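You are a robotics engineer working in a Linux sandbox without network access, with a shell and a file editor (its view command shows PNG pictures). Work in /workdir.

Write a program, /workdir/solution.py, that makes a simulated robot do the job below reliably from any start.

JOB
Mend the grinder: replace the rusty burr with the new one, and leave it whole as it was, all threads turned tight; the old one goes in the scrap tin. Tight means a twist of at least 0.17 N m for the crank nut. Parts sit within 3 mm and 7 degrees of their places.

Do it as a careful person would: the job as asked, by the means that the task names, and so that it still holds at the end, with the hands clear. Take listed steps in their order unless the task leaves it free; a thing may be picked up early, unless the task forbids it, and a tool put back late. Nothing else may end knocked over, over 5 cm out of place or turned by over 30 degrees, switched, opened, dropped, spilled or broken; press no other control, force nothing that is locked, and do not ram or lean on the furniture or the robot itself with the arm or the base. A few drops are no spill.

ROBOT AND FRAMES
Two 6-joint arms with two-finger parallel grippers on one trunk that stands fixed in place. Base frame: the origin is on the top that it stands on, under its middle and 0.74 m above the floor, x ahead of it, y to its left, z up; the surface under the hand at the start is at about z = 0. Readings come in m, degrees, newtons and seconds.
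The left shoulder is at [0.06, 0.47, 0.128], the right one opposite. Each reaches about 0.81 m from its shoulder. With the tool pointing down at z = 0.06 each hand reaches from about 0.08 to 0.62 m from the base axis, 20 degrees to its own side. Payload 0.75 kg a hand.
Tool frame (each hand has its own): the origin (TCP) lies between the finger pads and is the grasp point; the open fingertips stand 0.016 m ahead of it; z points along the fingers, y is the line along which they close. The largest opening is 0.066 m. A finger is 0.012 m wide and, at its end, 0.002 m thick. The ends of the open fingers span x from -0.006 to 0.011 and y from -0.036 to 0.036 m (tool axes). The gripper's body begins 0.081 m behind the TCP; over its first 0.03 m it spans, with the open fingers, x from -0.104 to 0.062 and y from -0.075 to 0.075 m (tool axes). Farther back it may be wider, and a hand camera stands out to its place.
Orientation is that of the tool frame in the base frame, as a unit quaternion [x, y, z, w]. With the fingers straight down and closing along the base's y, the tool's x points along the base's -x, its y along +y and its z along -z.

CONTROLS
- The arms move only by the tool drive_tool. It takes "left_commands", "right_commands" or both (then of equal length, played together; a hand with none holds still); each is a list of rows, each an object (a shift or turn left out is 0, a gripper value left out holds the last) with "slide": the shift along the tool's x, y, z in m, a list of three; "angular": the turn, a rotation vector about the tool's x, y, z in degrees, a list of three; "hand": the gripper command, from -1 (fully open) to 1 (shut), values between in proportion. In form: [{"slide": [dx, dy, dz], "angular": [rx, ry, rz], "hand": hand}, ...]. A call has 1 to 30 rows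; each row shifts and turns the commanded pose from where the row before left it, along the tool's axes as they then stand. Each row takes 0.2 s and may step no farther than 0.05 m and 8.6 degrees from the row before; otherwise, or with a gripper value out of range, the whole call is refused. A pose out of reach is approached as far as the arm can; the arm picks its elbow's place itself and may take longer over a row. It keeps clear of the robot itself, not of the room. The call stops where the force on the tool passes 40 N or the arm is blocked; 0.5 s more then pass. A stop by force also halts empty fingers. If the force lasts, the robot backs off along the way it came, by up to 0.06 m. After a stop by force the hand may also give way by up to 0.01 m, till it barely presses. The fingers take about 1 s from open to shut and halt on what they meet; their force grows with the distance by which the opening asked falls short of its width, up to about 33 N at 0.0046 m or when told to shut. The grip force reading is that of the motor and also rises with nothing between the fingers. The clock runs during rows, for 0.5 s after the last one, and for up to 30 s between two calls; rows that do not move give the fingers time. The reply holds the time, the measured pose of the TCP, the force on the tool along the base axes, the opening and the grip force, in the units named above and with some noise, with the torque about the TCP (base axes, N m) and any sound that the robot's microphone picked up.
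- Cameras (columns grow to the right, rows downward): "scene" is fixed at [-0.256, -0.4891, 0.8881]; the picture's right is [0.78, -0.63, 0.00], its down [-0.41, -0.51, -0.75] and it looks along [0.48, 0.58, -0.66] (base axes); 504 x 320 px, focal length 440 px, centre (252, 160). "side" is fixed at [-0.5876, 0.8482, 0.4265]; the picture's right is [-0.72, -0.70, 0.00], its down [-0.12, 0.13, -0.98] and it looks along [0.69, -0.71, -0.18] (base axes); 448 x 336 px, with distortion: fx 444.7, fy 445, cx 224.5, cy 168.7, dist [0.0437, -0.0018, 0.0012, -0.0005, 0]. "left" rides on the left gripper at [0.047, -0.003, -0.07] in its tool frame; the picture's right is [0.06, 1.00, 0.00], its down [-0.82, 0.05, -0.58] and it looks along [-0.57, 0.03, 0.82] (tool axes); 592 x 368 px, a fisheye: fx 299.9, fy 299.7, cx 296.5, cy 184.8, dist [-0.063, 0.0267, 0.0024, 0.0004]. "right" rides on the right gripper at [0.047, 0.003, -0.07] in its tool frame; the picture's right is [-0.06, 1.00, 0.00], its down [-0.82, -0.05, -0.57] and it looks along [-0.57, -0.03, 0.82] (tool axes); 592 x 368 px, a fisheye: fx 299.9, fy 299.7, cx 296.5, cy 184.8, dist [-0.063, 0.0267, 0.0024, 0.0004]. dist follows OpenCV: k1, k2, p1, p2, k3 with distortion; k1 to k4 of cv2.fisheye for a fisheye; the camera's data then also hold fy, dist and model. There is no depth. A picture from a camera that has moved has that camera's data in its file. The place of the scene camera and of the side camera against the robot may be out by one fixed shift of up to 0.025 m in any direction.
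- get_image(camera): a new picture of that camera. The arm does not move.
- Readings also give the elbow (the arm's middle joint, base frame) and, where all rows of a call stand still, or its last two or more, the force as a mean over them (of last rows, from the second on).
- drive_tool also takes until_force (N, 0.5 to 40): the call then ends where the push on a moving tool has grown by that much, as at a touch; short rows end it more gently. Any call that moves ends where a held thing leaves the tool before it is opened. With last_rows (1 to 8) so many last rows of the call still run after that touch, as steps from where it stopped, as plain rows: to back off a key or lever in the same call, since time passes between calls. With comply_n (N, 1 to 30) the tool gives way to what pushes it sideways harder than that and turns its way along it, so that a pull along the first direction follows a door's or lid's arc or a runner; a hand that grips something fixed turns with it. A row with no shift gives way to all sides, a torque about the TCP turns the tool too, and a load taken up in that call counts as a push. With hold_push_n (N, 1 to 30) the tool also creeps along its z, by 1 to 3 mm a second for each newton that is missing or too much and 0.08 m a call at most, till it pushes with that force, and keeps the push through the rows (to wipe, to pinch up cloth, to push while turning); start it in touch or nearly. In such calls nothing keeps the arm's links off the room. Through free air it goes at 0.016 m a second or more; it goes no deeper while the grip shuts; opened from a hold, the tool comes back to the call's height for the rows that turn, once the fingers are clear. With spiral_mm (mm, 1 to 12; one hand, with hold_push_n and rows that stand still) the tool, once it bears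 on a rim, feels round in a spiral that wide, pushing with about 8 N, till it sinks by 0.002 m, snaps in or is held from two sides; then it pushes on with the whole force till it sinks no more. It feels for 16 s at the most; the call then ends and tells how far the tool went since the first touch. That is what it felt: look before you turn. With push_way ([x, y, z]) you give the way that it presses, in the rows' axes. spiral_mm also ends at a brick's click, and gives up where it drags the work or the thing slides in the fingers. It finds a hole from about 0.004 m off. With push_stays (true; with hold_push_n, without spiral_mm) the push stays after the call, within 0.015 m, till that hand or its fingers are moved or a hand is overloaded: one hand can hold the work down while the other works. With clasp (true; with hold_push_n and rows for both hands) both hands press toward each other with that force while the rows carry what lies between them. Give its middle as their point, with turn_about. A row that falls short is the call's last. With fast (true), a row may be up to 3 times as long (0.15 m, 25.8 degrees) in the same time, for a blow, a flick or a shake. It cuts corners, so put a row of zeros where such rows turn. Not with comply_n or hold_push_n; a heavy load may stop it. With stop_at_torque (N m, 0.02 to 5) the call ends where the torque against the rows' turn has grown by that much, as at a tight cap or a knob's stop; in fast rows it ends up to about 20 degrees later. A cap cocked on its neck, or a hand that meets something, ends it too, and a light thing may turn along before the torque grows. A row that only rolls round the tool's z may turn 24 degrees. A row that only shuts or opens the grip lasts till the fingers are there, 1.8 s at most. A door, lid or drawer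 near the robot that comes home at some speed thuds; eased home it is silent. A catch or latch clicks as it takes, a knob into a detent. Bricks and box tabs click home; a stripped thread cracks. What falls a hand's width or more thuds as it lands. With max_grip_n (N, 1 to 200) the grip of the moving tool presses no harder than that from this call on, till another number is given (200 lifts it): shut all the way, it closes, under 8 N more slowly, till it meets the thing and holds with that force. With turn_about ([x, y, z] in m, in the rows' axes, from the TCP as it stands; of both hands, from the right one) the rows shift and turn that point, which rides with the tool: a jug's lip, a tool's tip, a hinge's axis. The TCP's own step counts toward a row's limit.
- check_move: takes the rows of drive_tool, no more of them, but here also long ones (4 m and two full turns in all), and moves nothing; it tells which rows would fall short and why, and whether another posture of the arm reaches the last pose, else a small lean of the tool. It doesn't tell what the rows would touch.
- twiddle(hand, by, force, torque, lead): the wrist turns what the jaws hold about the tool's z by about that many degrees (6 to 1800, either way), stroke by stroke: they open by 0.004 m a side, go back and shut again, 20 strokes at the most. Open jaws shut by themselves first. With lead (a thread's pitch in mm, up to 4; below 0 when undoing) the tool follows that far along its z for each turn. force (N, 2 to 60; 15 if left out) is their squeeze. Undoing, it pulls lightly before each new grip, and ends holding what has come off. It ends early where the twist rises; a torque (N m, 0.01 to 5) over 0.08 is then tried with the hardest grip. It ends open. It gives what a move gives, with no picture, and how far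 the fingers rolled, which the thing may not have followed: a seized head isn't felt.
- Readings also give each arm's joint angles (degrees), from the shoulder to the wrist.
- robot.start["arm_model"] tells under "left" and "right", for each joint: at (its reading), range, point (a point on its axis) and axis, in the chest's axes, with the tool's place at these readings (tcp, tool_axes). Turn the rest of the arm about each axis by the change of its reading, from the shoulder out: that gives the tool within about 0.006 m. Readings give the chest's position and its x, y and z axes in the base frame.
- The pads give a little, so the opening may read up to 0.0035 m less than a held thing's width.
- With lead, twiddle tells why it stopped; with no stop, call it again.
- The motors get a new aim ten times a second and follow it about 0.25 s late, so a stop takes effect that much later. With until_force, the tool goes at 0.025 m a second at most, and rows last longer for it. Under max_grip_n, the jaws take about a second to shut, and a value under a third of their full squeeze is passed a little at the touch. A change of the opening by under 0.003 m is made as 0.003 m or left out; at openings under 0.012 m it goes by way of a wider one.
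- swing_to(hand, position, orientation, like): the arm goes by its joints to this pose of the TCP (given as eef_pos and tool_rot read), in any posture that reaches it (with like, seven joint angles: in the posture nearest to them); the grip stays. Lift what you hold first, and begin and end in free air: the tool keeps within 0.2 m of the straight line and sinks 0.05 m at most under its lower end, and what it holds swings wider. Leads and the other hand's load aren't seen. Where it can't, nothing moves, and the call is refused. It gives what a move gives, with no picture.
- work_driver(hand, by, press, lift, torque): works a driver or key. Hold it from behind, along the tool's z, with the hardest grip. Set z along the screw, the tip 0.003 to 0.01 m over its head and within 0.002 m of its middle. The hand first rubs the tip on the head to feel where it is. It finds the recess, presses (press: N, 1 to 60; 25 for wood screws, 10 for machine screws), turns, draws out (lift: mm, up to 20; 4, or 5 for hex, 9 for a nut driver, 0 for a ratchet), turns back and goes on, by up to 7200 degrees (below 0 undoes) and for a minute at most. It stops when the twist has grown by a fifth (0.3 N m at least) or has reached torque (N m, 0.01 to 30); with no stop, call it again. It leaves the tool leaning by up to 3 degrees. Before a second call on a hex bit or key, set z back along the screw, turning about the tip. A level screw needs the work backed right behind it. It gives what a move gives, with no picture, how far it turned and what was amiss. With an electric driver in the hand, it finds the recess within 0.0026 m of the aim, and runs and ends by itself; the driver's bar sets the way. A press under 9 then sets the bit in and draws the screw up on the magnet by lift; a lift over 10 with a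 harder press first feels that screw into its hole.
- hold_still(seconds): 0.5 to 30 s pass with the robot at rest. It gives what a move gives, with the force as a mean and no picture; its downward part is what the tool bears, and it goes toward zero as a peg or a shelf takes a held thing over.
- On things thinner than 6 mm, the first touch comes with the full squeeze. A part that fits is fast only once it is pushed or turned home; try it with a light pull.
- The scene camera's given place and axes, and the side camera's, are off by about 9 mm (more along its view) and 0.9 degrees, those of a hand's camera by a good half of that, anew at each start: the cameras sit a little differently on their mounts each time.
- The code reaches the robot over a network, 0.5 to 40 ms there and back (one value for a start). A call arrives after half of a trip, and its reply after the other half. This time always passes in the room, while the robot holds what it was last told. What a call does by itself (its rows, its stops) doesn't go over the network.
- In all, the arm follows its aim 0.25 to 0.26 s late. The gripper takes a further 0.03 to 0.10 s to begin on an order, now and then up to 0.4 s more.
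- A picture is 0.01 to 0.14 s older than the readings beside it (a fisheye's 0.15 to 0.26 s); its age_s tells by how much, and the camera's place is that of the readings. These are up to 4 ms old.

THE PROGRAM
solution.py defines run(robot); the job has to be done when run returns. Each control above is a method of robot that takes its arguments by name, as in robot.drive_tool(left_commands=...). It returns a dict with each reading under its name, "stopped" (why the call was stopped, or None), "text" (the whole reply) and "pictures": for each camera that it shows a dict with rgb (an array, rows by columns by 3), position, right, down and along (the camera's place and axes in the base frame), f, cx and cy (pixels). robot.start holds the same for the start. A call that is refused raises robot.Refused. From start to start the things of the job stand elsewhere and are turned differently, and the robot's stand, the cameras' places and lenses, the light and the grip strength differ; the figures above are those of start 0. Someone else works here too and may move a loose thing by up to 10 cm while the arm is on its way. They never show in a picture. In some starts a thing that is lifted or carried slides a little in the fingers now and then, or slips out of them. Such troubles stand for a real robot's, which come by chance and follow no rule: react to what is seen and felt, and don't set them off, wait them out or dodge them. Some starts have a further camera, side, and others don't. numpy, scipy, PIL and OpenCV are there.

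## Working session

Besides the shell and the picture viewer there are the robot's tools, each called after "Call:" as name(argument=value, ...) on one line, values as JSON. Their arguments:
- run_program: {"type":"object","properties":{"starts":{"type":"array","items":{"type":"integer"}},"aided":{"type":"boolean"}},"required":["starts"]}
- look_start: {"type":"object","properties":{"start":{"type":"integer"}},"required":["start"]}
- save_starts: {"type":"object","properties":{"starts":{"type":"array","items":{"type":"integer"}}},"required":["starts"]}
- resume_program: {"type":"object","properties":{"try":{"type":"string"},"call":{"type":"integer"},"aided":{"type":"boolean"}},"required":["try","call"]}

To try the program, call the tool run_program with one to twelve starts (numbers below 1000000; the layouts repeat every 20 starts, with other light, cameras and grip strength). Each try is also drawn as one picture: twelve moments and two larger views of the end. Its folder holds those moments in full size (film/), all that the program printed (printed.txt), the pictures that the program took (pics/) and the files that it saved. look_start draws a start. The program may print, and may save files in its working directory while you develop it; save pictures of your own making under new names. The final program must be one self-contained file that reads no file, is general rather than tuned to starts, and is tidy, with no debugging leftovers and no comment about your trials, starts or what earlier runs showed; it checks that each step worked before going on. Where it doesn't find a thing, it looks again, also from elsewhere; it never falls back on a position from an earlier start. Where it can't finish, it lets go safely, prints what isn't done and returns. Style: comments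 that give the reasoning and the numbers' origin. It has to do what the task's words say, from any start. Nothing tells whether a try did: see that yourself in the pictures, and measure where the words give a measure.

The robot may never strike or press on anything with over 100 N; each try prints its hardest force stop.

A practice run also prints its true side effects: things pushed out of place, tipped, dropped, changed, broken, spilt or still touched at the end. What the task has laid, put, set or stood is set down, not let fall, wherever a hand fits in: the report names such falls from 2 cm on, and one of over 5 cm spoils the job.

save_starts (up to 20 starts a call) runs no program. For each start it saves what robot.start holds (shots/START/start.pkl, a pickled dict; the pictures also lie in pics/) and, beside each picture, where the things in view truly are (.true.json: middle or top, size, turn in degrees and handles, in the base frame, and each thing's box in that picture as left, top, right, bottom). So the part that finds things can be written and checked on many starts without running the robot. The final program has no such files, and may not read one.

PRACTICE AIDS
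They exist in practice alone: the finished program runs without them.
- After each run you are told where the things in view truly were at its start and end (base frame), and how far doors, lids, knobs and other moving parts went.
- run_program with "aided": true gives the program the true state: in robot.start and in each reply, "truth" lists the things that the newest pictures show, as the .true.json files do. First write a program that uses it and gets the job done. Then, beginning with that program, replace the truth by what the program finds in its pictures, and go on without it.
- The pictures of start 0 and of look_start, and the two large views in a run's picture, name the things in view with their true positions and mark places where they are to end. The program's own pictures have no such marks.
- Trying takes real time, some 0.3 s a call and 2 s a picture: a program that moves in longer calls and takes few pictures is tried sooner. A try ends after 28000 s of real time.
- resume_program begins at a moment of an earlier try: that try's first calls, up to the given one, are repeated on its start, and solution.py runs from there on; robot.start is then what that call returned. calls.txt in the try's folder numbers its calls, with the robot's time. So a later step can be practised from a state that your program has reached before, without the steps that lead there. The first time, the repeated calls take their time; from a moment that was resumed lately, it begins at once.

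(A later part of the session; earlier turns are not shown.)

```bash
cd /workdir; cut -c1-220 runs/016_start4/out.txt
```

```text
[0 p0 0s] fingers left 1.0 [-0.11  0.61  0.25  0.1   0.08 -0.2 ]
[0 p0 0s] fingers right 0.9603174603174603 [-3.08  1.29 13.7   0.14  0.01  0.41]
[0 p0 0s] ===== find the grinder, the new burr and the tin
[0 p0 0s] checkpoint 0 call 0
[3 p1 5s]   calibrate right [ 4.49  1.63 -5.13 -0.96  2.65 -0.  ] 0.7 222
[6 p2 10s]   calibrate right [-3.41 -1.16  0.4  -0.23  0.67 -0.04] 0.93 300
[9 p3 16s]   calibrate right [ 4.09  0.49 -4.03 -0.97 -0.65 -0.21] 0.73 204
[19 p6 35s]   calibrate left [-5.9  -7.52 -0.43 -0.16 -1.23 -1.94] 0.86 338
[22 p7 42s]   calibrate left [ 1.68 -2.11 -0.64  0.06 -0.92  0.89] 0.9 269
[25 p8 47s]   calibrate left [-1.55  1.95 -2.06  0.34  0.18 -0.02] 0.88 247
[31 p10 55s] leaflet 0.9065606 [0.48 0.09 0.  ] -4.0
[31 p10 55s] survey at [243.7   2.8  97. ] yaw 1.4 tilt 0.0 | truth@31 [245.   0. 138.] yaw 0.0 tilt 0 [array([-1.55, -0.24, -0.26,  1.26,  1.3 ,  0.78]), array([ 0.82, -0.18, -0.68, -2.13, -1.68, -3.45])]
[31 p10 55s]   note scrap tin at [ 142.4 -244.9    8.9] yaw 53.6 tilt 0.0 | truth@31 [ 132. -240.   13.] yaw -38.0 tilt 0
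[31 p10 55s]   note new burr at [210.6 165.7  10.3] yaw 131.8 tilt 0.0 | truth@31 [196. 165.  11.] yaw -47.0 tilt 0
[31 p10 55s] ===== take the crank nut off
[31 p10 55s] checkpoint 1 call 31
[31 p10 55s] plan crank nut table left 3.45 turn -75 lean 0 park
[34 p11 60s] parking crank nut [0.37 0.14] -2
[38 p12 64s]   calibrate left [ 0.1  -0.29  1.02  0.52 -0.01  0.03] 0.94 361
[41 p13 67s]   calibrate left [ 0.25  0.06 -0.12  0.27 -0.06  0.18] 0.97 260
[44 p13 70s]   at grip [ 0.03 -0.43 -0.44  0.29  0.09  0.1 ]
[47 p13 75s]   stroke 5.5 [248.94   2.88 199.8 ] 0.0232 -0.11
[52 p13 87s]   stroke 4.7 [248.62   5.13 203.05] 0.0238 -0.12
[57 p13 98s]   stroke 3.8 [248.9    4.11 206.11] 0.0234 -0.07
[62 p13 109s]   stroke 2.9 [248.81   5.32 206.71] 0.0234 -0.1
[67 p13 120s]   stroke 2.0 [248.82   4.54 208.8 ] 0.0238 -0.1
[72 p13 132s]   stroke 1.1 [248.71   4.79 209.49] 0.0234 -0.09
[77 p13 143s]   stroke 0.2 [248.8    5.17 210.46] 0.0236 -0.13
[78 p13 144s]   pull 0.08379222111576379 [ -3.1  11.  -12. ]
[84 p13 156s]   stroke -0.7 [248.73   4.84 207.87] 0.0238 -0.05
[85 p13 158s]   pull 8.967880807055767 [-4.4 13.1 -6.7]
[89 p14 160s]   weigh crank nut [ 2.67 -0.04  1.43 -0.08  0.29  0.03] 1.0 40
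[93 p15 171s]   weigh crank nut [-0.12  0.07  0.11  0.01  0.21 -0.02] 0.93 38
[96 p15 174s]   down [ 0.08 -1.02  0.12 -0.13  0.07 -0.18] 3 [ 0.2 -0.2  8.1]
[102 p16 181s]   note crank nut at [370.  137.4   4.9] yaw -77.0 tilt 0.0 | truth@102 [368. 133.   7.] yaw 68.0 tilt 0
[102 p16 181s] ===== take the crank off
[102 p16 181s] checkpoint 2 call 102
[102 p16 181s] plan crank table left 3.02 turn -90 lean 12 park
[105 p17 186s]   note new burr at [195.8 168.9  10.3] yaw 134.0 tilt 0.0 | truth@105 [196. 165.  11.] yaw -47.0 tilt 0
[105 p17 186s] parking crank [0.07 0.2 ] 2
[109 p18 191s]   calibrate left [ 0.17  0.04  0.09  0.27 -0.19 -0.06] 0.97 372
[112 p19 194s]   calibrate left [ 0.14  0.25 -0.05 -0.04 -0.11  0.41] 0.95 190
[114 p19 196s]   at grip [ 0.25  0.05  0.86  0.31 -0.03 -0.04]
[119 p20 201s]   weigh crank [ 0.16 -0.18 -0.05 -0.29  1.06  0.25] 0.98 252
[123 p21 209s]   weigh crank [-0.06  0.04  0.07  0.07 -0.1   0.02] 0.95 246
[126 p21 213s]   down [ 0.82 -1.47 -2.24 -0.73 -0.17  0.06] 6 [ 0.   5.7 20.3]
[132 p22 220s]   note crank at [ 70.4 156.   18.3] yaw 1.6 tilt 0.0 | truth@132 [ 70. 156.  20.] yaw 0.0 tilt 0
[132 p22 220s] ===== take the hopper off
[132 p22 220s] checkpoint 3 call 132
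[132 p22 220s] plan hopper table left 3.04 turn -90 lean 12 park
[135 p23 224s]   note new burr at [197.4 164.5  10.5] yaw 134.7 tilt 0.0 | truth@135 [196. 165.  11.] yaw -47.0 tilt 0
[135 p23 224s] parking hopper [0.35 0.28] 57
[139 p24 230s]   calibrate left [-0.23 -0.34  0.24  0.11 -0.02 -0.19] 0.97 378
[142 p25 233s]   calibrate left [ 0.23  0.72 -0.09 -0.3  -0.04  0.48] 0.96 183
[145 p25 236s]   at grip [-0.44  0.02 -1.71  0.2   0.08 -0.06]
[150 p26 242s]   weigh hopper [ 0.18  0.07  0.01 -0.16 -0.62 -0.4 ] 0.84 193
[154 p27 251s]   weigh hopper [0.78 0.   3.8  0.02 0.13 0.26] 0.83 191
[156 p27 254s]   down [ 0.4  -2.02  0.46 -0.44 -0.17  0.25] 3 [1.3 0.1 9.5]
[162 p28 260s]   note hopper at [350.4 276.2  30.5] yaw 56.9 tilt 0.0 | truth@162 [352. 272.  31.] yaw 55.0 tilt 0
[162 p28 260s] ===== put the rusty burr in the tin
[162 p28 260s] checkpoint 4 call 162
[162 p28 260s] plan rusty burr tin right 0.09 turn 90 lean 12 direct
[167 p29 270s]   calibrate right [-0.79 -0.13  4.28  0.09 -0.49 -0.28] 0.86 194
[170 p30 273s]   calibrate right [ 0.76 -1.32 -0.69  0.3  -0.26 -0.4 ] 0.81 203
[172 p30 275s]   at grip [-0.05 -0.44 -0.07 -0.13 -0.13  0.02]
[177 p31 284s]   weigh rusty burr [-0.55  0.06 -0.29  0.49 -0.22  0.55] 0.72 191
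[181 p32 292s]   weigh rusty burr [ 0.53 -0.25  2.28 -0.49  0.23  4.68] 0.67 177
[184 p33 297s]   note scrap tin at [ 145.2 -244.    12.3] yaw 53.6 tilt 0.0 | truth@184 [ 132. -240.   13.] yaw -38.0 tilt 0
[187 p33 303s]   down [ 1.92  2.95  1.55  0.79 -0.24 -0.14] 3 [ 0.7 -4.  18.7]
[193 p34 309s]   note rusty burr at [ 141.7 -242.4   19.1] yaw -15.5 tilt 0.0 | truth@193 [ 137. -246.   15.] yaw -16.0 tilt 0
[193 p34 309s] ===== seat the new burr
[193 p34 309s] checkpoint 5 call 193
[193 p34 309s] plan new burr seat left 0.12 turn 90 lean 12 direct
[199 p35 325s]   note new burr at [198.2 164.6   9.3] yaw 135.5 tilt 0.0 | truth@199 [196. 165.  11.] yaw -47.0 tilt 0
[202 p36 328s]   note new burr at [198.4 166.5   9.7] yaw 135.0 tilt 0.0 | truth@202 [196. 165.  11.] yaw -47.0 tilt 0
[206 p36 332s]   at grip [ 0.37  0.49 -1.33  0.02  0.17 -0.2 ]
[210 p37 336s]   weigh new burr [ 0.44 -0.91 -1.12 -0.3   0.3   0.41] 0.7 187
[216 p38 349s]   calibrate left [ 0.47  0.31 -0.73 -0.25 -0.07  0.2 ] 0.97 178
[216 p38 349s]   weigh new burr [ 1.06  0.01  3.84 -0.43 -0.38 -3.43] 0.72 180
[224 p38 355s]   over gate [ 1.13 -0.93 16.11 -0.62 -0.3   0.04] at [250.4   1.8 124.1] yaw -178.6 tilt 0.7 | truth@224 [246.  -2. 123.] yaw 0.0 tilt 0
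[225 p38 356s]     creep 14.1 [ 0.06  1.32 12.76 -0.02 -0.03  0.08] [ 1.2 -3.2  0.2]
[226 p38 357s]     creep 12.1 [-0.61  2.64 10.6   0.6   0.26  0.04] [-2.2 10.6 -3.5]
[227 p38 357s]     creep 10.1 [0.11 0.78 9.4  0.35 0.16 0.09] [-2.6 10.  -2.7]
[228 p38 358s]     creep 8.1 [ 0.59 -0.28  9.58  0.07  0.01  0.11] [-2.5  8.4 -1.5]
[229 p38 359s]     creep 6.1 [-0.14 -1.12  7.38  0.12 -0.04 -0.02] [1.  0.  0.9]
[230 p38 360s]     creep 5.4 [-0.77  0.08  4.41  0.54  0.13 -0.04] [-1.4  2.7 -1. ]
[231 p38 360s]     creep 3.4 [ 0.25 -0.59  2.67  0.32 -0.1   0.02] [ 1.6 -3.   1.4]
[232 p38 361s]     creep 1.4 [ 0.12 -0.18  0.77  0.38 -0.17  0.1 ] [ 2.6 -4.6  4.6]
[233 p38 362s]     creep -0.6 [ 0.08 -0.28  0.76  0.28 -0.14  0.11] [ 3.4 -4.5  7.6]
[234 p38 362s]     creep -2.6 [ 0.08 -0.28  0.76  0.28 -0.14  0.11] [ 1.  -0.2  6.4]
[234 p38 362s]   home [ 0.08 -0.28  0.76  0.28 -0.14  0.11] at [249.3   2.8 108.8] yaw -178.5 tilt 0.3 | truth@234 [245.  -1. 108.] yaw 1.0 tilt 0
[240 p39 369s]   calibrate left [-0.73 -0.63  0.81  0.08  0.05 -0.25] 0.97 286
[240 p39 369s]   mounted new burr [ 0.63 -0.44  0.64 -0.97 -0.08 -1.6 ] 0.9 at [249.6   2.5 108.6] yaw 179.8 tilt 0.6 | truth@240 [245.  -1. 108.] yaw 1.0 tilt 0
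[240 p39 369s] ===== put the hopper back
[240 p39 369s] checkpoint 6 call 240
[240 p39 369s] plan hopper seat left 0.04 turn -90 lean 12 direct
[244 p40 374s]   note hopper at [350.4 276.9  30.7] yaw 56.9 tilt 0.0 | truth@244 [352. 272.  31.] yaw 55.0 tilt 0
[247 p41 377s]   note hopper at [350.2 277.8  30.9] yaw 56.8 tilt 0.0 | truth@247 [352. 272.  31.] yaw 55.0 tilt 0
[253 p41 382s]   at grip [ 0.23 -0.45  0.02  0.05 -0.32 -0.08]
[258 p42 387s]   weigh hopper [-0.16 -0.82 -0.75 -0.3  -0.32 -0.26] 0.83 193
[262 p43 396s]   weigh hopper [ 0.02  0.    0.02 -0.03  0.01 -0.12] 0.82 191
[270 p43 402s]   over gate [ 0.21  0.2  59.71 -0.17 -0.05  0.18] at [249.4   3.1 197.7] yaw 1.6 tilt 0.2 | truth@270 [245.   0. 198.] yaw 0.0 tilt 0
[271 p43 402s]     creep 57.7 [ 0.06  2.25 59.19  0.5   0.02  0.16] [-3.9 11.3 -8.2]
[272 p43 403s]     creep 55.7 [-0.36 -0.48 55.73  0.73  0.06  0.1 ] [-3.6 11.5 -7.5]
[273 p43 404s]     creep 53.7 [ 0.19 -2.   55.73  0.33 -0.03  0.13] [-0.1 -0.5 -0.6]
[274 p43 404s]     creep 51.7 [ 0.38 -0.61 53.45  0.67  0.22  0.13] [ 1.8 -7.4 -0.6]
[275 p43 408s]     wiggle 0.8 0 [ 1.27  1.59 48.94  0.36  0.19  0.01] [ 1. -2.  1.]
[276 p43 408s]     creep 46.9 [ 0.32  0.76 46.95  0.33  0.51 -0.08] [-0.7  0.8 -1. ]
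[277 p43 409s]     creep 44.9 [ 0.84 -0.01 46.24  0.26  0.38 -0.09] [-0.5  0.5  0.1]
[278 p43 410s]     creep 42.9 [ 1.02 -1.26 41.94  0.14  0.02 -0.1 ] [ 4.  -9.8  1. ]
[279 p43 411s]     creep 40.9 [ 0.28 -0.6  38.42  0.39  0.15 -0.13] [  5.1 -12.5  -0.7]
[280 p43 411s]     creep 38.9 [-0.25 -0.21 37.93  0.55  0.19 -0.17] [  5.6 -13.6   0.3]
[281 p43 412s]     creep 36.9 [-0.27 -0.13 37.83  0.58  0.18 -0.22] [ 3.9 -6.8 -1.8]
[283 p43 414s]     creep 13.5 [-0.29  0.47 14.28  0.25  0.01 -0.05] [  4.1 -12.6  -2. ]
[284 p43 415s]     creep 11.5 [-0.38  0.68 12.61  0.29 -0.01 -0.09] [  6.  -12.5   0.3]
[285 p43 416s]     creep 9.5 [ 0.13 -0.12 10.86 -0.2  -0.18 -0.13] [  6.1 -11.5   0.4]
[286 p43 416s]     creep 7.5 [ 0.11 -0.16  5.39 -0.23 -0.28 -0.06] [ 2.6 -6.  -0.8]
[287 p43 417s]     creep 3.4 [-0.33  0.31  5.09 -0.12 -0.11 -0.14] [ 1.2 -1.6 -1.3]
[288 p43 418s]     creep 1.4 [-0.42  0.8   4.9   0.15 -0.1  -0.18] [-3.   7.3 -5.8]
[289 p43 421s]     wiggle 0.8 0 [ 0.49  0.91  2.02 -0.11  0.15 -0.1 ] [ 0.1 -0.6 -0.7]
[289 p43 421s]   home [ 0.49  0.91  2.02 -0.11  0.15 -0.1 ] at [249.6   3.9 140. ] yaw 1.3 tilt 0.2 | truth@289 [245.   1. 140.] yaw 0.0 tilt 0
[295 p44 427s]   calibrate left [ 0.25 -0.22 -0.05  0.06  0.06 -0.25] 0.59 158
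[295 p44 427s]   mounted hopper [ 0.07 -0.18 -0.25 -0.02  0.03  1.78] 0.95 at [249.3   2.9 137.8] yaw 3.2 tilt 0.0 | truth@295 [245.   0. 138.] yaw 1.0 tilt 0
[295 p44 427s] ===== put the crank back
[295 p44 427s] checkpoint 7 call 295
[295 p44 427s] plan crank seat left 0.02 turn -90 lean 12 direct
[299 p45 433s]   note crank at [ 71.2 155.5  17.4] yaw 1.9 tilt 0.0 | truth@299 [ 70. 156.  20.] yaw 0.0 tilt 0
[302 p46 436s]   note crank at [ 71.9 156.3  18.5] yaw 2.0 tilt 0.0 | truth@302 [ 70. 156.  20.] yaw 0.0 tilt 0
[306 p46 440s]   at grip [ 0.43 -0.41  0.04  0.01 -0.08 -0.15]
[310 p47 443s]   weigh crank [ 0.12  0.3   0.38 -0.49 -0.51 -0.  ] 0.98 254
[314 p48 452s]   calibrate left [ 0.    0.21 -0.35  0.13 -0.18  0.96] 0.94 154
[314 p48 452s]   weigh crank [-0.25  0.01  0.83 -0.1  -0.28 -0.  ] 0.94 244
[322 p48 458s]   over gate [ 0.72 -0.12 29.16 -0.3  -0.16 -0.14] at [250.9 -39.5 218.4] yaw 1.3 tilt 0.3 | truth@322 [246. -42. 219.] yaw 0.0 tilt 1
[323 p48 458s]     creep 27.2 [ 1.05 -0.71 28.76 -0.5  -0.25 -0.08] [  3.8 -10.4   1.7]
[324 p48 459s]     creep 25.2 [ 0.11  0.42 27.09 -0.22  0.09 -0.09] [ 3.1 -9.   2.1]
[325 p48 460s]     creep 23.2 [-0.02  0.87 24.68 -0.3   0.01 -0.05] [  5.  -10.6   4.4]
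[326 p48 461s]     creep 21.2 [-0.21 -0.19 18.1  -0.29  0.21 -0.17] [ 0.6 -1.3  2.7]
[327 p48 461s]     creep 19.2 [-0.46 -0.01 16.82 -0.03  0.23 -0.16] [ 1.8 -0.5 -1. ]
[328 p48 462s]     creep 14.8 [-0.28 -0.12 15.28 -0.04  0.15 -0.14] [ 2.6 -7.1  2.2]
[329 p48 463s]     creep 12.8 [ 0.49 -0.82 11.49  0.31 -0.12 -0.17] [ 0.6 -0.7  2.4]
[330 p48 464s]     creep 10.8 [ 0.09 -0.52  9.92  0.57  0.05  0.17] [ 1.7 -2.6  1.1]
[331 p48 464s]     creep 8.8 [-0.11 -0.45  7.28  0.66 -0.02  0.07] [ 2.9 -7.8  3.3]
[332 p48 465s]     creep 6.8 [-0.25 -0.95  1.61  0.6  -0.01  0.14] [  4.4 -10.6   1.8]
[333 p48 466s]     creep -0.4 [-0.15 -0.79  0.7   0.61 -0.01  0.16] [  3.5 -12.4   2.7]
[334 p48 466s]     creep -2.4 [ 0.32 -0.82 -1.    0.56 -0.02  0.05] [  4.6 -11.    3.3]
[335 p48 467s]     creep -4.4 [ 0.29 -0.5  -1.08 -0.34  0.09 -0.03] [  3.9 -11.    4. ]
[335 p48 467s]   home [ 0.29 -0.5  -1.08 -0.34  0.09 -0.03] at [250.5 -39.9 188.2] yaw 1.4 tilt 0.4 | truth@335 [245. -42. 189.] yaw 0.0 tilt 1
[341 p49 473s]   calibrate left [-0.27 -0.14  0.37  0.05  0.09 -0.12] 0.93 317
[341 p49 473s]   mounted crank [ 0.14 -0.21 -0.2   3.1  -0.61 -0.21] 0.95 at [250.1 -40.6 186.5] yaw 1.2 tilt 3.2 | truth@341 [245. -43. 187.] yaw 0.0 tilt 4
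[341 p49 473s] ===== screw the crank nut tight
[341 p49 473s] checkpoint 8 call 341
[341 p49 473s] plan crank nut seat left 0.48 turn 75 lean 0 direct
[345 p50 480s]   note crank nut at [369.  138.5   5.4] yaw -77.0 tilt 0.0 | truth@345 [368. 133.   7.] yaw 68.0 tilt 0
[348 p51 482s]   note crank nut at [369.6 138.7   5.7] yaw -77.0 tilt 0.0 | truth@348 [368. 133.   7.] yaw 68.0 tilt 0
[359 p51 491s]   at grip [ 0.23  0.83  0.13 -0.06 -0.19 -0.07]
[364 p52 496s]   weigh crank nut [-0.73 -3.99 -0.84 -0.15 -1.07  2.66] 1.0 42
[367 p53 503s]   calibrate left [-1.    0.18 -0.18  0.01  0.9  -0.19] 0.96 253
[367 p53 503s]   weigh crank nut [ 0.32 -0.02 -0.44  0.03  0.91  0.01] 0.98 41
[373 p53 508s]   over gate [ 0.13  0.08 17.31  0.12  0.18  0.08] at [248.9   3.1 205.3] yaw -118.5 tilt 0.2 | truth@373 [245.   0. 206.] yaw 33.0 tilt 1
[374 p53 508s]     creep 15.3 [ 0.32 -0.3  15.61 -0.01  0.15  0.09] [  5.9 -14.2   5.1]
[375 p53 509s]     creep 13.3 [-0.22  2.34 13.46  0.89  0.38  0.04] [-4.7 11.9 -4.1]
[376 p53 510s]     creep 11.3 [ 0.82 -1.06 12.74 -0.03  0.14  0.04] [ 0.9 -2.8  3.9]
[377 p53 511s]     creep 9.3 [-0.46 -0.38  8.73  0.53  0.17 -0.03] [ 1.  -2.3  2.5]
[378 p53 511s]     creep 7.3 [ 0.22 -0.11  5.84  0.71  0.16 -0.04] [ 2.8 -7.3  7.7]
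[379 p53 512s]     creep 3.8 [ 0.22 -0.02  5.79  0.57  0.07 -0.03] [-1.9  4.  -0.4]
[380 p53 513s]     creep 1.8 [ 0.2   0.02  5.78  0.52  0.08 -0.03] [ 2.6 -8.2 12.9]
[380 p53 513s]   home [ 0.2   0.02  5.78  0.52  0.08 -0.03] at [249.    3.1 193.8] yaw -118.6 tilt 0.5 | truth@380 [245.   0. 194.] yaw 33.0 tilt 0
[381 p53 520s]   stroke [249.95   2.23 203.59] 0.0232 0.1
[386 p53 530s]   stopped: stopped in row 5 (left hand): the torque grew by the amount asked; the commanded pose is now the measured one
[402 p53 547s]   bite 0.1 [ 0.03  0.02 -0.02  0.    0.02  0.    0.03  0.06] 0.0236 [  0.     0.09   1.76   0.03  -0.16 -15.83]
[420 p53 564s]   bite 0.1 [0.01 0.04 0.   0.02 0.01 0.   0.06 0.02] 0.0214 [  0.58  -0.55  -3.02   0.37   0.05 -15.2 ]
[436 p53 580s]   bite 0.1 [0.04 0.   0.05 0.04 0.01 0.04 0.06 0.01] 0.0217 [ -0.32   1.16  -2.13   0.43   0.09 -15.91]
[451 p53 595s]   bite 0.1 [ 0.   -0.02  0.01  0.03  0.    0.   -0.02  0.01] 0.0223 [  0.     0.23  -1.18   0.1   -0.18 -15.02]
[457 p54 600s]   calibrate left [0.46 0.1  0.16 0.21 0.01 0.06] 0.93 291
[457 p54 600s]   mounted crank nut [-0.25 -0.16  4.92  0.03 -0.17  0.  ] 0.85 at [248.9   2.5 192.9] yaw 1.4 tilt 0.2 | truth@457 [245.   0. 194.] yaw 113.0 tilt 0
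[457 p54 600s] plan crank nut seat left 0.89 turn -75 lean 0 direct
[460 p55 603s]   calibrate left [-0.    0.   -0.17  0.19  0.11 -0.07] 0.95 344
[463 p56 605s]   calibrate left [ 0.31 -0.17  0.26  0.07 -0.09  0.07] 0.92 262
[466 p56 608s]   at grip [ 0.21  0.37  0.68  0.13 -0.17 -0.14]
[469 p56 614s]   stroke 0.6 [248.51   2.12 205.07] 0.0233 -0.14
[474 p56 625s]   stroke -0.3 [248.26   3.88 211.65] 0.0238 -0.09
[475 p56 626s]   pull 11.381976145254601 [-4.6 13.9 -6.3]
[478 p57 628s]   weigh crank nut [ 0.87  0.09  3.9  -0.06  0.89 -0.05] 1.0 43
[482 p58 638s]   calibrate left [-0.26  0.07  0.01  0.14 -0.09  0.14] 0.92 197
[482 p58 638s]   weigh crank nut [-0.15  0.04  0.25  0.01 -0.95 -0.02] 0.95 39
[486 p58 641s]   over gate [-0.26 -0.13 17.62 -0.18 -0.19 -0.22] at [248.7   2.6 205.6] yaw -73.8 tilt 0.3 | truth@486 [245.   0. 206.] yaw 74.0 tilt 0
[487 p58 642s]     creep 15.6 [ 0.53 -1.05 15.81 -0.38 -0.16 -0.18] [-0.6  3.5 -1.5]
[488 p58 643s]     creep 13.6 [-0.38  0.79 13.48  0.25  0.18 -0.08] [-1.8  4.  -2.7]
[489 p58 643s]     creep 11.6 [ 0.29  0.4  13.05  0.25  0.07 -0.06] [-1.9  5.  -1.2]
[490 p58 644s]     creep 9.6 [ 0.73 -0.71 12.74 -0.03 -0.05  0.16] [ 0.6 -0.2  5.3]
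[491 p58 647s]     wiggle 0.8 0 [ 0.34  0.28 11.11 -0.03 -0.05 -0.05] [  3.5 -11.3   3.1]
[492 p58 650s]     wiggle 0.8 3 [ 0.16  0.58 11.61  0.13 -0.09  1.52] [  4.  -14.7   4.3]
[493 p58 653s]     wiggle 0.8 -3 [-0.44  0.79 10.93 -0.12  0.57 -1.61] [  5.7 -15.3   4. ]
[494 p58 657s]     wiggle 1.6 0 [ 0.48 -0.02  8.94 -0.29  0.21  0.05] [  4.7 -12.3   3.1]
[495 p58 658s]     creep 6.9 [-0.24  0.33  5.56  0.07  0.34 -0.14] [ 2.9 -5.9  0.6]
[496 p58 658s]     creep 4.9 [-0.24  0.33  5.56  0.07  0.34 -0.14] [-3.  10.4 -8.7]
[497 p58 659s]     creep 2.9 [-0.15  0.65  6.21  0.35  0.09 -0.19] [-5.  10.6 -6.2]
[497 p58 659s]   home [-0.15  0.65  6.21  0.35  0.09 -0.19] at [248.7   3.5 194.2] yaw -73.8 tilt 0.4 | truth@497 [245.   0. 195.] yaw 74.0 tilt 0
[498 p58 665s]   stroke [248.68   3.04 209.23] 0.0239 0.12
[504 p58 684s]   stroke [249.1    2.65 208.85] 0.0232 0.14
[510 p58 703s]   stroke [249.1    2.64 206.48] 0.0236 0.09
[516 p58 723s]   stroke [248.99   3.   202.61] 0.0236 0.16
[522 p58 742s]   stroke [249.65   2.41 202.55] 0.0232 0.12
[528 p58 761s]   stroke [249.75   2.26 201.98] 0.0238 0.13
[534 p58 780s]   stroke [250.     1.44 199.38] 0.0232 0.16
[539 p58 793s]   stopped: stopped in row 17 (left hand): the torque grew by the amount asked; the commanded pose is now the measured one
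[553 p58 807s]   bite 0.13 [0.23 0.21 0.2  0.09 0.1  0.07 0.03 0.06] 0.0234 [ -0.2    0.12   1.43   0.26   0.05 -15.71]
[565 p58 820s]   bite 0.13 [0.07 0.06 0.06 0.02 0.07 0.17 0.28] 0.0232 [  0.08  -0.24   1.8    0.21   0.16 -12.95]
[571 p59 825s]   calibrate left [ 0.17  0.2  -0.11  0.15 -0.19 -0.05] 0.95 316
[571 p59 825s]   mounted crank nut [-0.09  0.4   0.39  0.08 -0.45  0.  ] 0.82 at [249.1   3.  188.4] yaw 1.4 tilt 0.5 | truth@571 [245.   0. 189.] yaw 50.0 tilt 0
[572 p59 830s] END 0 830.1
```

View /workdir/runs/016_start4/film.png

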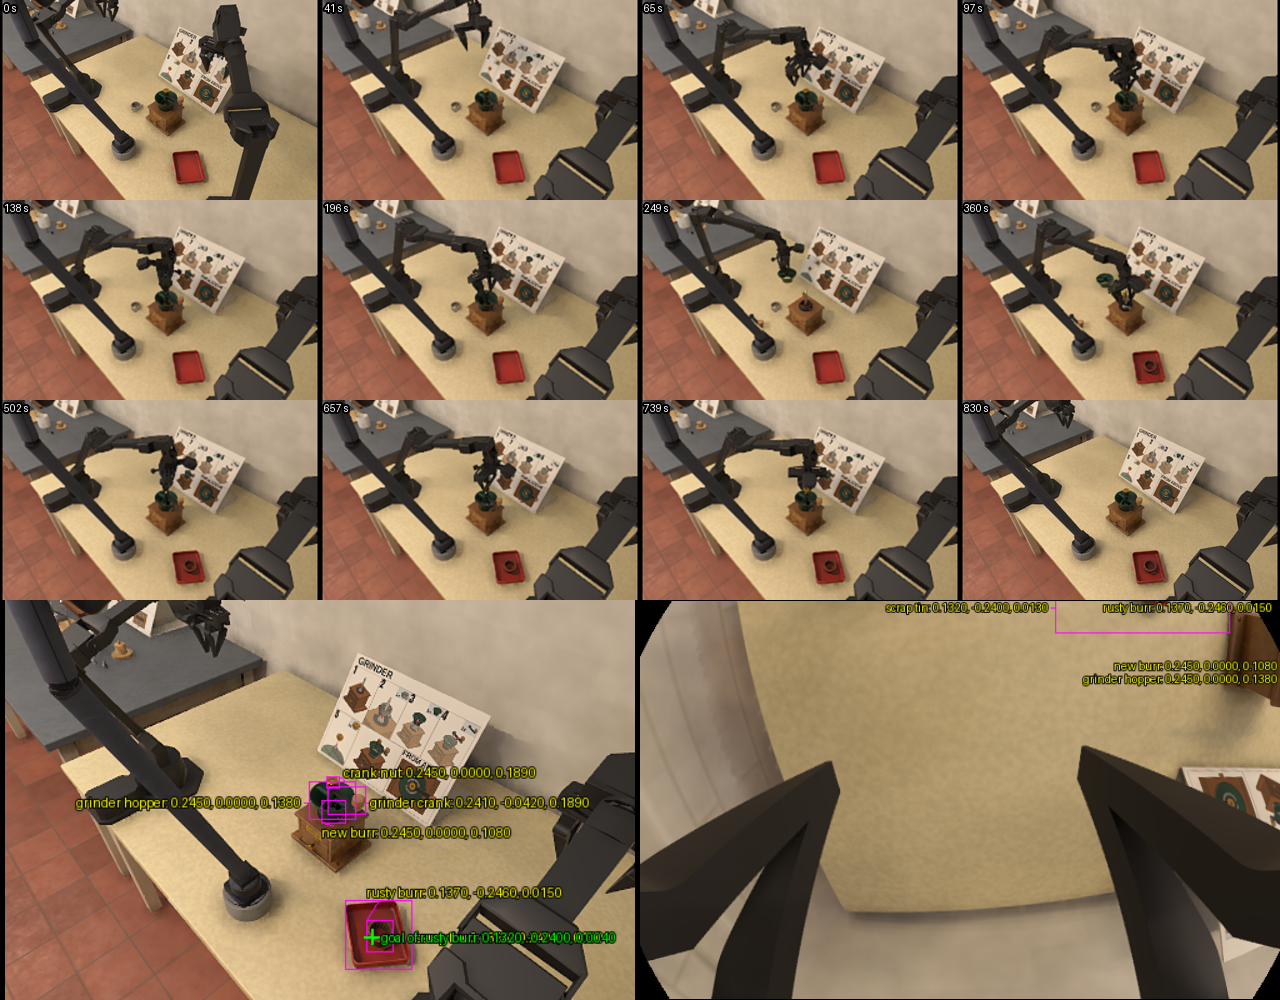

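```bash
cd /workdir; grep -v creep runs/016_start0/out.txt | cut -c1-200; python3 - <<'E'
import pickle
L=pickle.load(open('/workdir/runs/015_start0/log.pkl','rb'))
for i,(n,k,r) in enumerate(L):
    if n=='get_image': print(i,[(t['name'],t['centre'],t['yaw'],t['tilt']) for t in r['truth'] if 'crank' in t['name']])
E
```

```text
[0 p0 0s] fingers left 0.9841269841269841 [-1.84  0.22 -1.16 -0.01  0.07 -0.66]
[0 p0 0s] fingers right 0.9841269841269841 [ 0.89  0.06  2.53  0.15 -0.09 -0.26]
[0 p0 0s] ===== find the grinder, the new burr and the tin
[0 p0 0s] checkpoint 0 call 0
[3 p1 5s]   calibrate left [ 3.34  1.98  1.63 -1.17  1.97 -0.  ] 0.89 318
[6 p2 10s]   calibrate left [ 0.95  2.02 -0.87  0.08 -0.88  0.55] 0.94 260
[9 p3 17s]   calibrate left [-2.34 -1.64  0.08 -0.31  0.69  0.28] 0.93 251
[19 p6 32s]   calibrate right [  6.21 -16.09 -12.27  -2.62  -1.26  -0.05] 0.82 276
[22 p7 36s]   calibrate right [ 0.96 -0.52  1.12  0.24 -0.28  0.04] 0.89 211
[25 p8 38s]   calibrate right [ 0.53  0.75 -0.44 -0.19 -0.33 -0.07] 0.87 216
[31 p10 46s] leaflet 0.9807229 [0.73 0.4  0.  ] 0.0
[31 p10 46s] survey at [239.3 104.6  97. ] yaw 0.4 tilt 0.0 | truth@31 [245. 100. 138.] yaw 0.0 tilt 0 [array([ 0.36, -0.57,  1.1 , -2.31,  0.04,  1.38]), array([-0.26, -0.37, -0.13,  2.09, -1.31,  0.
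[31 p10 46s]   note scrap tin at [253.1 -55.4  13.1] yaw 0.5 tilt 0.0 | truth@31 [239. -68.  13.] yaw 179.0 tilt 0
[31 p10 46s]   note new burr at [185.2 261.5   8.7] yaw 137.1 tilt 0.0 | truth@31 [186. 257.  11.] yaw 136.0 tilt 0
[31 p10 46s] ===== take the crank nut off
[31 p10 46s] checkpoint 1 call 31
[31 p10 46s] plan crank nut table left 3.0 turn -60 lean 0 park
[38 p12 60s] parking crank nut [0.37 0.24] 53
[42 p13 65s]   calibrate left [-0.83  1.08  0.13  0.37  0.34 -0.09] 0.94 310
[45 p14 67s]   calibrate left [-0.23 -0.07  0.23 -0.02  0.01 -0.18] 0.95 281
[50 p14 72s]   at grip [-0.13  0.22 -1.    0.    0.03 -0.07]
[53 p14 77s]   stroke 5.6 [244.11 104.81 198.83] 0.0238 -0.14
[58 p14 88s]   stroke 4.7 [244.   106.62 199.92] 0.0232 -0.08
[63 p14 99s]   stroke 3.8 [243.82 107.04 201.54] 0.0238 -0.09
[68 p14 111s]   stroke 2.9 [244.13 106.83 203.  ] 0.0236 -0.08
[73 p14 122s]   stroke 2.0 [243.76 107.01 204.16] 0.0232 -0.11
[78 p14 134s]   stroke 1.1 [243.86 107.42 205.3 ] 0.0238 -0.05
[83 p14 145s]   stroke 0.2 [243.74 107.54 206.31] 0.0232 -0.05
[84 p14 147s]   pull 0.2730564578396766 [ -2.7   4.3 -14.3]
[90 p14 159s]   stroke -0.6 [244.43 107.37 207.14] 0.0238 -0.11
[91 p14 160s]   pull 7.3548379907574795 [-2.2  2.7 -4.2]
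[95 p15 163s]   weigh crank nut [ 3.12  0.1   0.32 -0.03  0.68 -0.06] 0.93 38
[99 p16 171s]   weigh crank nut [ 0.07 -0.06 -0.03 -0.02  0.51  0.01] 0.93 38
[103 p16 176s]   down [ 0.36 -1.57 -1.39 -0.47 -0.27  0.04] 6 [-4.7 -0.4 13.2]
[109 p17 182s]   note crank nut at [371.1 239.    4.8] yaw -6.6 tilt 0.0 | truth@109 [374. 234.   7.] yaw 118.0 tilt 0
[109 p17 182s] ===== take the crank off
[109 p17 182s] checkpoint 2 call 109
[109 p17 182s] plan crank table left 3.01 turn -90 lean 12 park
[115 p19 191s]   note new burr at [186.7 260.1   8.1] yaw 137.4 tilt 0.0 | truth@115 [186. 257.  11.] yaw 136.0 tilt 0
[115 p19 191s] parking crank [0.07 0.18] -58
[119 p20 196s]   calibrate left [ 1.43  0.56 -0.59  0.31 -0.57 -0.01] 0.97 367
[122 p21 199s]   calibrate left [-0.6  -0.03  0.06 -0.2  -0.22  0.3 ] 0.96 180
[126 p21 203s]   at grip [-0.25 -0.1  -1.61  0.27 -0.12  0.07]
[130 p22 207s]   weigh crank [-0.12 -0.66  0.52 -0.21  1.   -0.76] 0.97 252
[133 p23 215s]   weigh crank [ 0.09  0.01 -0.36  0.02 -0.08  0.01] 0.9 236
[136 p23 218s]   down [-1.03 -2.63 -0.   -0.46  0.29 -0.33] 3 [ 1.6  1.5 15.8]
[142 p24 224s]   note crank at [ 34.5 153.7  19.3] yaw -58.3 tilt 0.0 | truth@142 [ 35. 152.  20.] yaw -59.0 tilt 0
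[142 p24 224s] ===== take the hopper off
[142 p24 224s] checkpoint 3 call 142
[142 p24 224s] plan hopper table left 3.01 turn -90 lean 12 park
[149 p26 238s]   note new burr at [183.9 260.7   8. ] yaw 137.1 tilt 0.0 | truth@149 [186. 257.  11.] yaw 136.0 tilt 0
[149 p26 238s] parking hopper [0.33 0.38] 72
[153 p27 246s]   calibrate left [ 0.16 -0.18 -0.2   0.12 -0.14 -0.03] 0.96 385
[156 p28 249s]   calibrate left [-0.47  0.25 -0.32 -0.32 -0.09  0.35] 0.93 177
[161 p28 253s]   at grip [ 0.26 -0.44 -1.83  0.02  0.31 -0.09]
[166 p29 259s]   weigh hopper [ 0.09  0.17 -0.57  0.11 -0.27 -0.2 ] 0.84 185
[170 p30 268s]   weigh hopper [ 0.96  0.01  4.7   0.16  0.13 -0.01] 0.83 185
[173 p30 272s]   down [ 1.   -0.97 -1.74 -0.2  -0.52  0.26] 6 [-4.6 -1.1 14.8]
[179 p31 278s]   note hopper at [332.2 378.9  28.6] yaw 71.6 tilt 0.0 | truth@179 [335. 374.  31.] yaw 71.0 tilt 0
[179 p31 278s] ===== put the rusty burr in the tin
[179 p31 278s] checkpoint 4 call 179
[179 p31 278s] plan rusty burr tin left 0.41 turn -90 lean 12 direct
[183 p32 284s]   calibrate left [ 0.28 -0.4   0.73 -0.17 -0.11 -0.06] 0.92 280
[186 p33 287s]   calibrate left [-0.23  0.46 -0.9  -0.3   0.2  -0.1 ] 0.95 209
[188 p33 289s]   at grip [ 0.46  0.19 -0.37  0.19  0.41  0.37]
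[193 p34 298s]   weigh rusty burr [-0.22  0.4  -0.11 -0.35  0.18 -0.32] 0.78 174
[197 p35 307s]   weigh rusty burr [-0.01  0.04 -0.09  0.14 -0.1  -0.  ] 0.73 163
[206 p38 319s]   note scrap tin at [240.6 -70.8  17.9] yaw -89.4 tilt 0.0 | truth@206 [239. -68.  13.] yaw 179.0 tilt 0
[206 p38 319s] SETBACK the tin has been moved
[208 p39 320s]   weigh rusty burr [-0.08 -0.41  1.73 -0.65  0.56  3.66] 0.76 172
[211 p40 327s]   weigh rusty burr [-0.04 -0.04 -0.11 -0.48  0.15  0.03] 0.75 167
[211 p40 327s]   note scrap tin at [238.7 -63.5  18.1] yaw -90.1 tilt 0.0 | truth@211 [239. -68.  13.] yaw 179.0 tilt 0
[213 p40 330s]   down [-0.11 -2.02  2.7  -0.64 -0.41 -0.33] 3 [ 2.4 -4.5  9.9]
[219 p41 336s]   note rusty burr at [241.5 -73.4  15.8] yaw 14.7 tilt 0.0 | truth@219 [241. -76.  15.] yaw 14.0 tilt 0
[219 p41 336s] ===== seat the new burr
[219 p41 336s] checkpoint 5 call 219
[219 p41 336s] plan new burr seat left 0.09 turn 90 lean 12 direct
[223 p42 344s]   note new burr at [184.3 260.2   8.3] yaw 136.6 tilt 0.0 | truth@223 [186. 257.  11.] yaw 136.0 tilt 0
[226 p43 346s]   note new burr at [184.2 260.5   9.5] yaw 136.2 tilt 0.0 | truth@226 [186. 257.  11.] yaw 136.0 tilt 0
[230 p43 350s]   at grip [-0.07 -0.06  0.14  0.04  0.08  0.1 ]
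[234 p44 354s]   weigh new burr [-0.19 -0.42 -0.29 -0.21 -0.15  0.55] 0.71 195
[235 p44 357s]   stopped: stopped in row 8 (left hand): the held thing left the tool; the commanded pose is now the measured one
[236 p44 359s] SETBACK the new burr slipped out of the fingers
[240 p45 363s]   note new burr at [226.9 207.3   7.4] yaw 122.6 tilt 0.0 | truth@234 [187. 256.  35.] yaw 136.0 tilt 0
[240 p45 363s] plan new burr seat left 1.6 turn 135 lean 12 direct
[244 p46 367s] SETBACK the new burr is not where it was
[257 p50 383s]   note new burr at [226.  209.4  11.6] yaw 118.4 tilt 0.0 | truth@234 [187. 256.  35.] yaw 136.0 tilt 0
[257 p50 383s] plan new burr seat left 1.81 turn 120 lean 24 direct
[261 p51 390s] SETBACK the new burr is not where it was
[274 p55 408s]   note new burr at [225.7 209.2  11.1] yaw 116.8 tilt 0.0 | truth@234 [187. 256.  35.] yaw 136.0 tilt 0
[274 p55 408s] plan new burr seat left 1.83 turn 150 lean 24 direct
[278 p56 414s] SETBACK the new burr is not where it was
[291 p60 431s]   note new burr at [225.7 209.7  11.5] yaw 117.2 tilt 0.0 | truth@234 [187. 256.  35.] yaw 136.0 tilt 0
[291 p60 431s] plan new burr seat left 1.82 turn 120 lean 24 direct
[295 p61 437s] SETBACK the new burr is not where it was
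[314 p67 464s]   note new burr at [226.2 208.6  11.8] yaw 128.9 tilt 0.0 | truth@234 [187. 256.  35.] yaw 136.0 tilt 0
[314 p67 464s] plan new burr seat left 1.36 turn 135 lean 24 direct
[318 p68 468s] SETBACK the new burr is not where it was
[337 p74 494s]   note new burr at [226.3 208.7  11.3] yaw 129.0 tilt 0.0 | truth@234 [187. 256.  35.] yaw 136.0 tilt 0
[337 p74 494s] plan new burr seat left 1.38 turn 135 lean 24 direct
[341 p75 499s] SETBACK the new burr is not where it was
[354 p79 516s]   note new burr at [225.3 209.1  10.1] yaw 118.8 tilt 0.0 | truth@234 [187. 256.  35.] yaw 136.0 tilt 0
[354 p79 516s] plan new burr seat left 1.81 turn 120 lean 24 direct
[358 p80 522s] SETBACK the new burr is not where it was
[359 p80 523s] STOPPED the new burr could not be brought to the seat
[361 p80 530s] END 4 530.4
3 [('grinder crank', [0.245, 0.058, 0.189], -90.0, 0), ('crank nut', [0.245, 0.104, 0.204], 159.0, 1)]
19 [('grinder crank', [0.245, 0.058, 0.189], -90.0, 0), ('crank nut', [0.245, 0.1, 0.194], 160.0, 0)]
24 [('grinder crank', [0.245, 0.058, 0.189], -90.0, 0), ('crank nut', [0.245, 0.1, 0.194], -157.0, 0)]
30 [('grinder crank', [0.245, 0.058, 0.189], -90.0, 0), ('crank nut', [0.245, 0.1, 0.193], -116.0, 0)]
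36 [('grinder crank', [0.245, 0.058, 0.189], -90.0, 0), ('crank nut', [0.245, 0.1, 0.192], -75.0, 0)]
42 [('grinder crank', [0.245, 0.058, 0.189], -90.0, 0), ('crank nut', [0.245, 0.1, 0.191], -33.0, 0)]
48 [('grinder crank', [0.245, 0.058, 0.189], -90.0, 0), ('crank nut', [0.245, 0.1, 0.19], 7.0, 0)]
55 [('grinder crank', [0.245, 0.058, 0.189], -90.0, 0), ('crank nut', [0.245, 0.1, 0.189], 48.0, 0)]
62 [('grinder crank', [0.245, 0.058, 0.189], -90.0, 0), ('crank nut', [0.245, 0.1, 0.188], 143.0, 0)]
76 [('grinder crank', [0.245, 0.058, 0.189], -91.0, 0), ('crank nut', [0.245, 0.1, 0.188], 140.0, 0)]
87 [('grinder crank', [0.244, 0.058, 0.189], -92.0, 0), ('crank nut', [0.245, 0.1, 0.188], 133.0, 0)]
98 [('grinder crank', [0.243, 0.058, 0.189], -92.0, 0), ('crank nut', [0.245, 0.1, 0.188], 131.0, 0)]
113 [('grinder crank', [0.244, 0.058, 0.189], -91.0, 0), ('crank nut', [0.245, 0.1, 0.188], 140.0, 0)]
```

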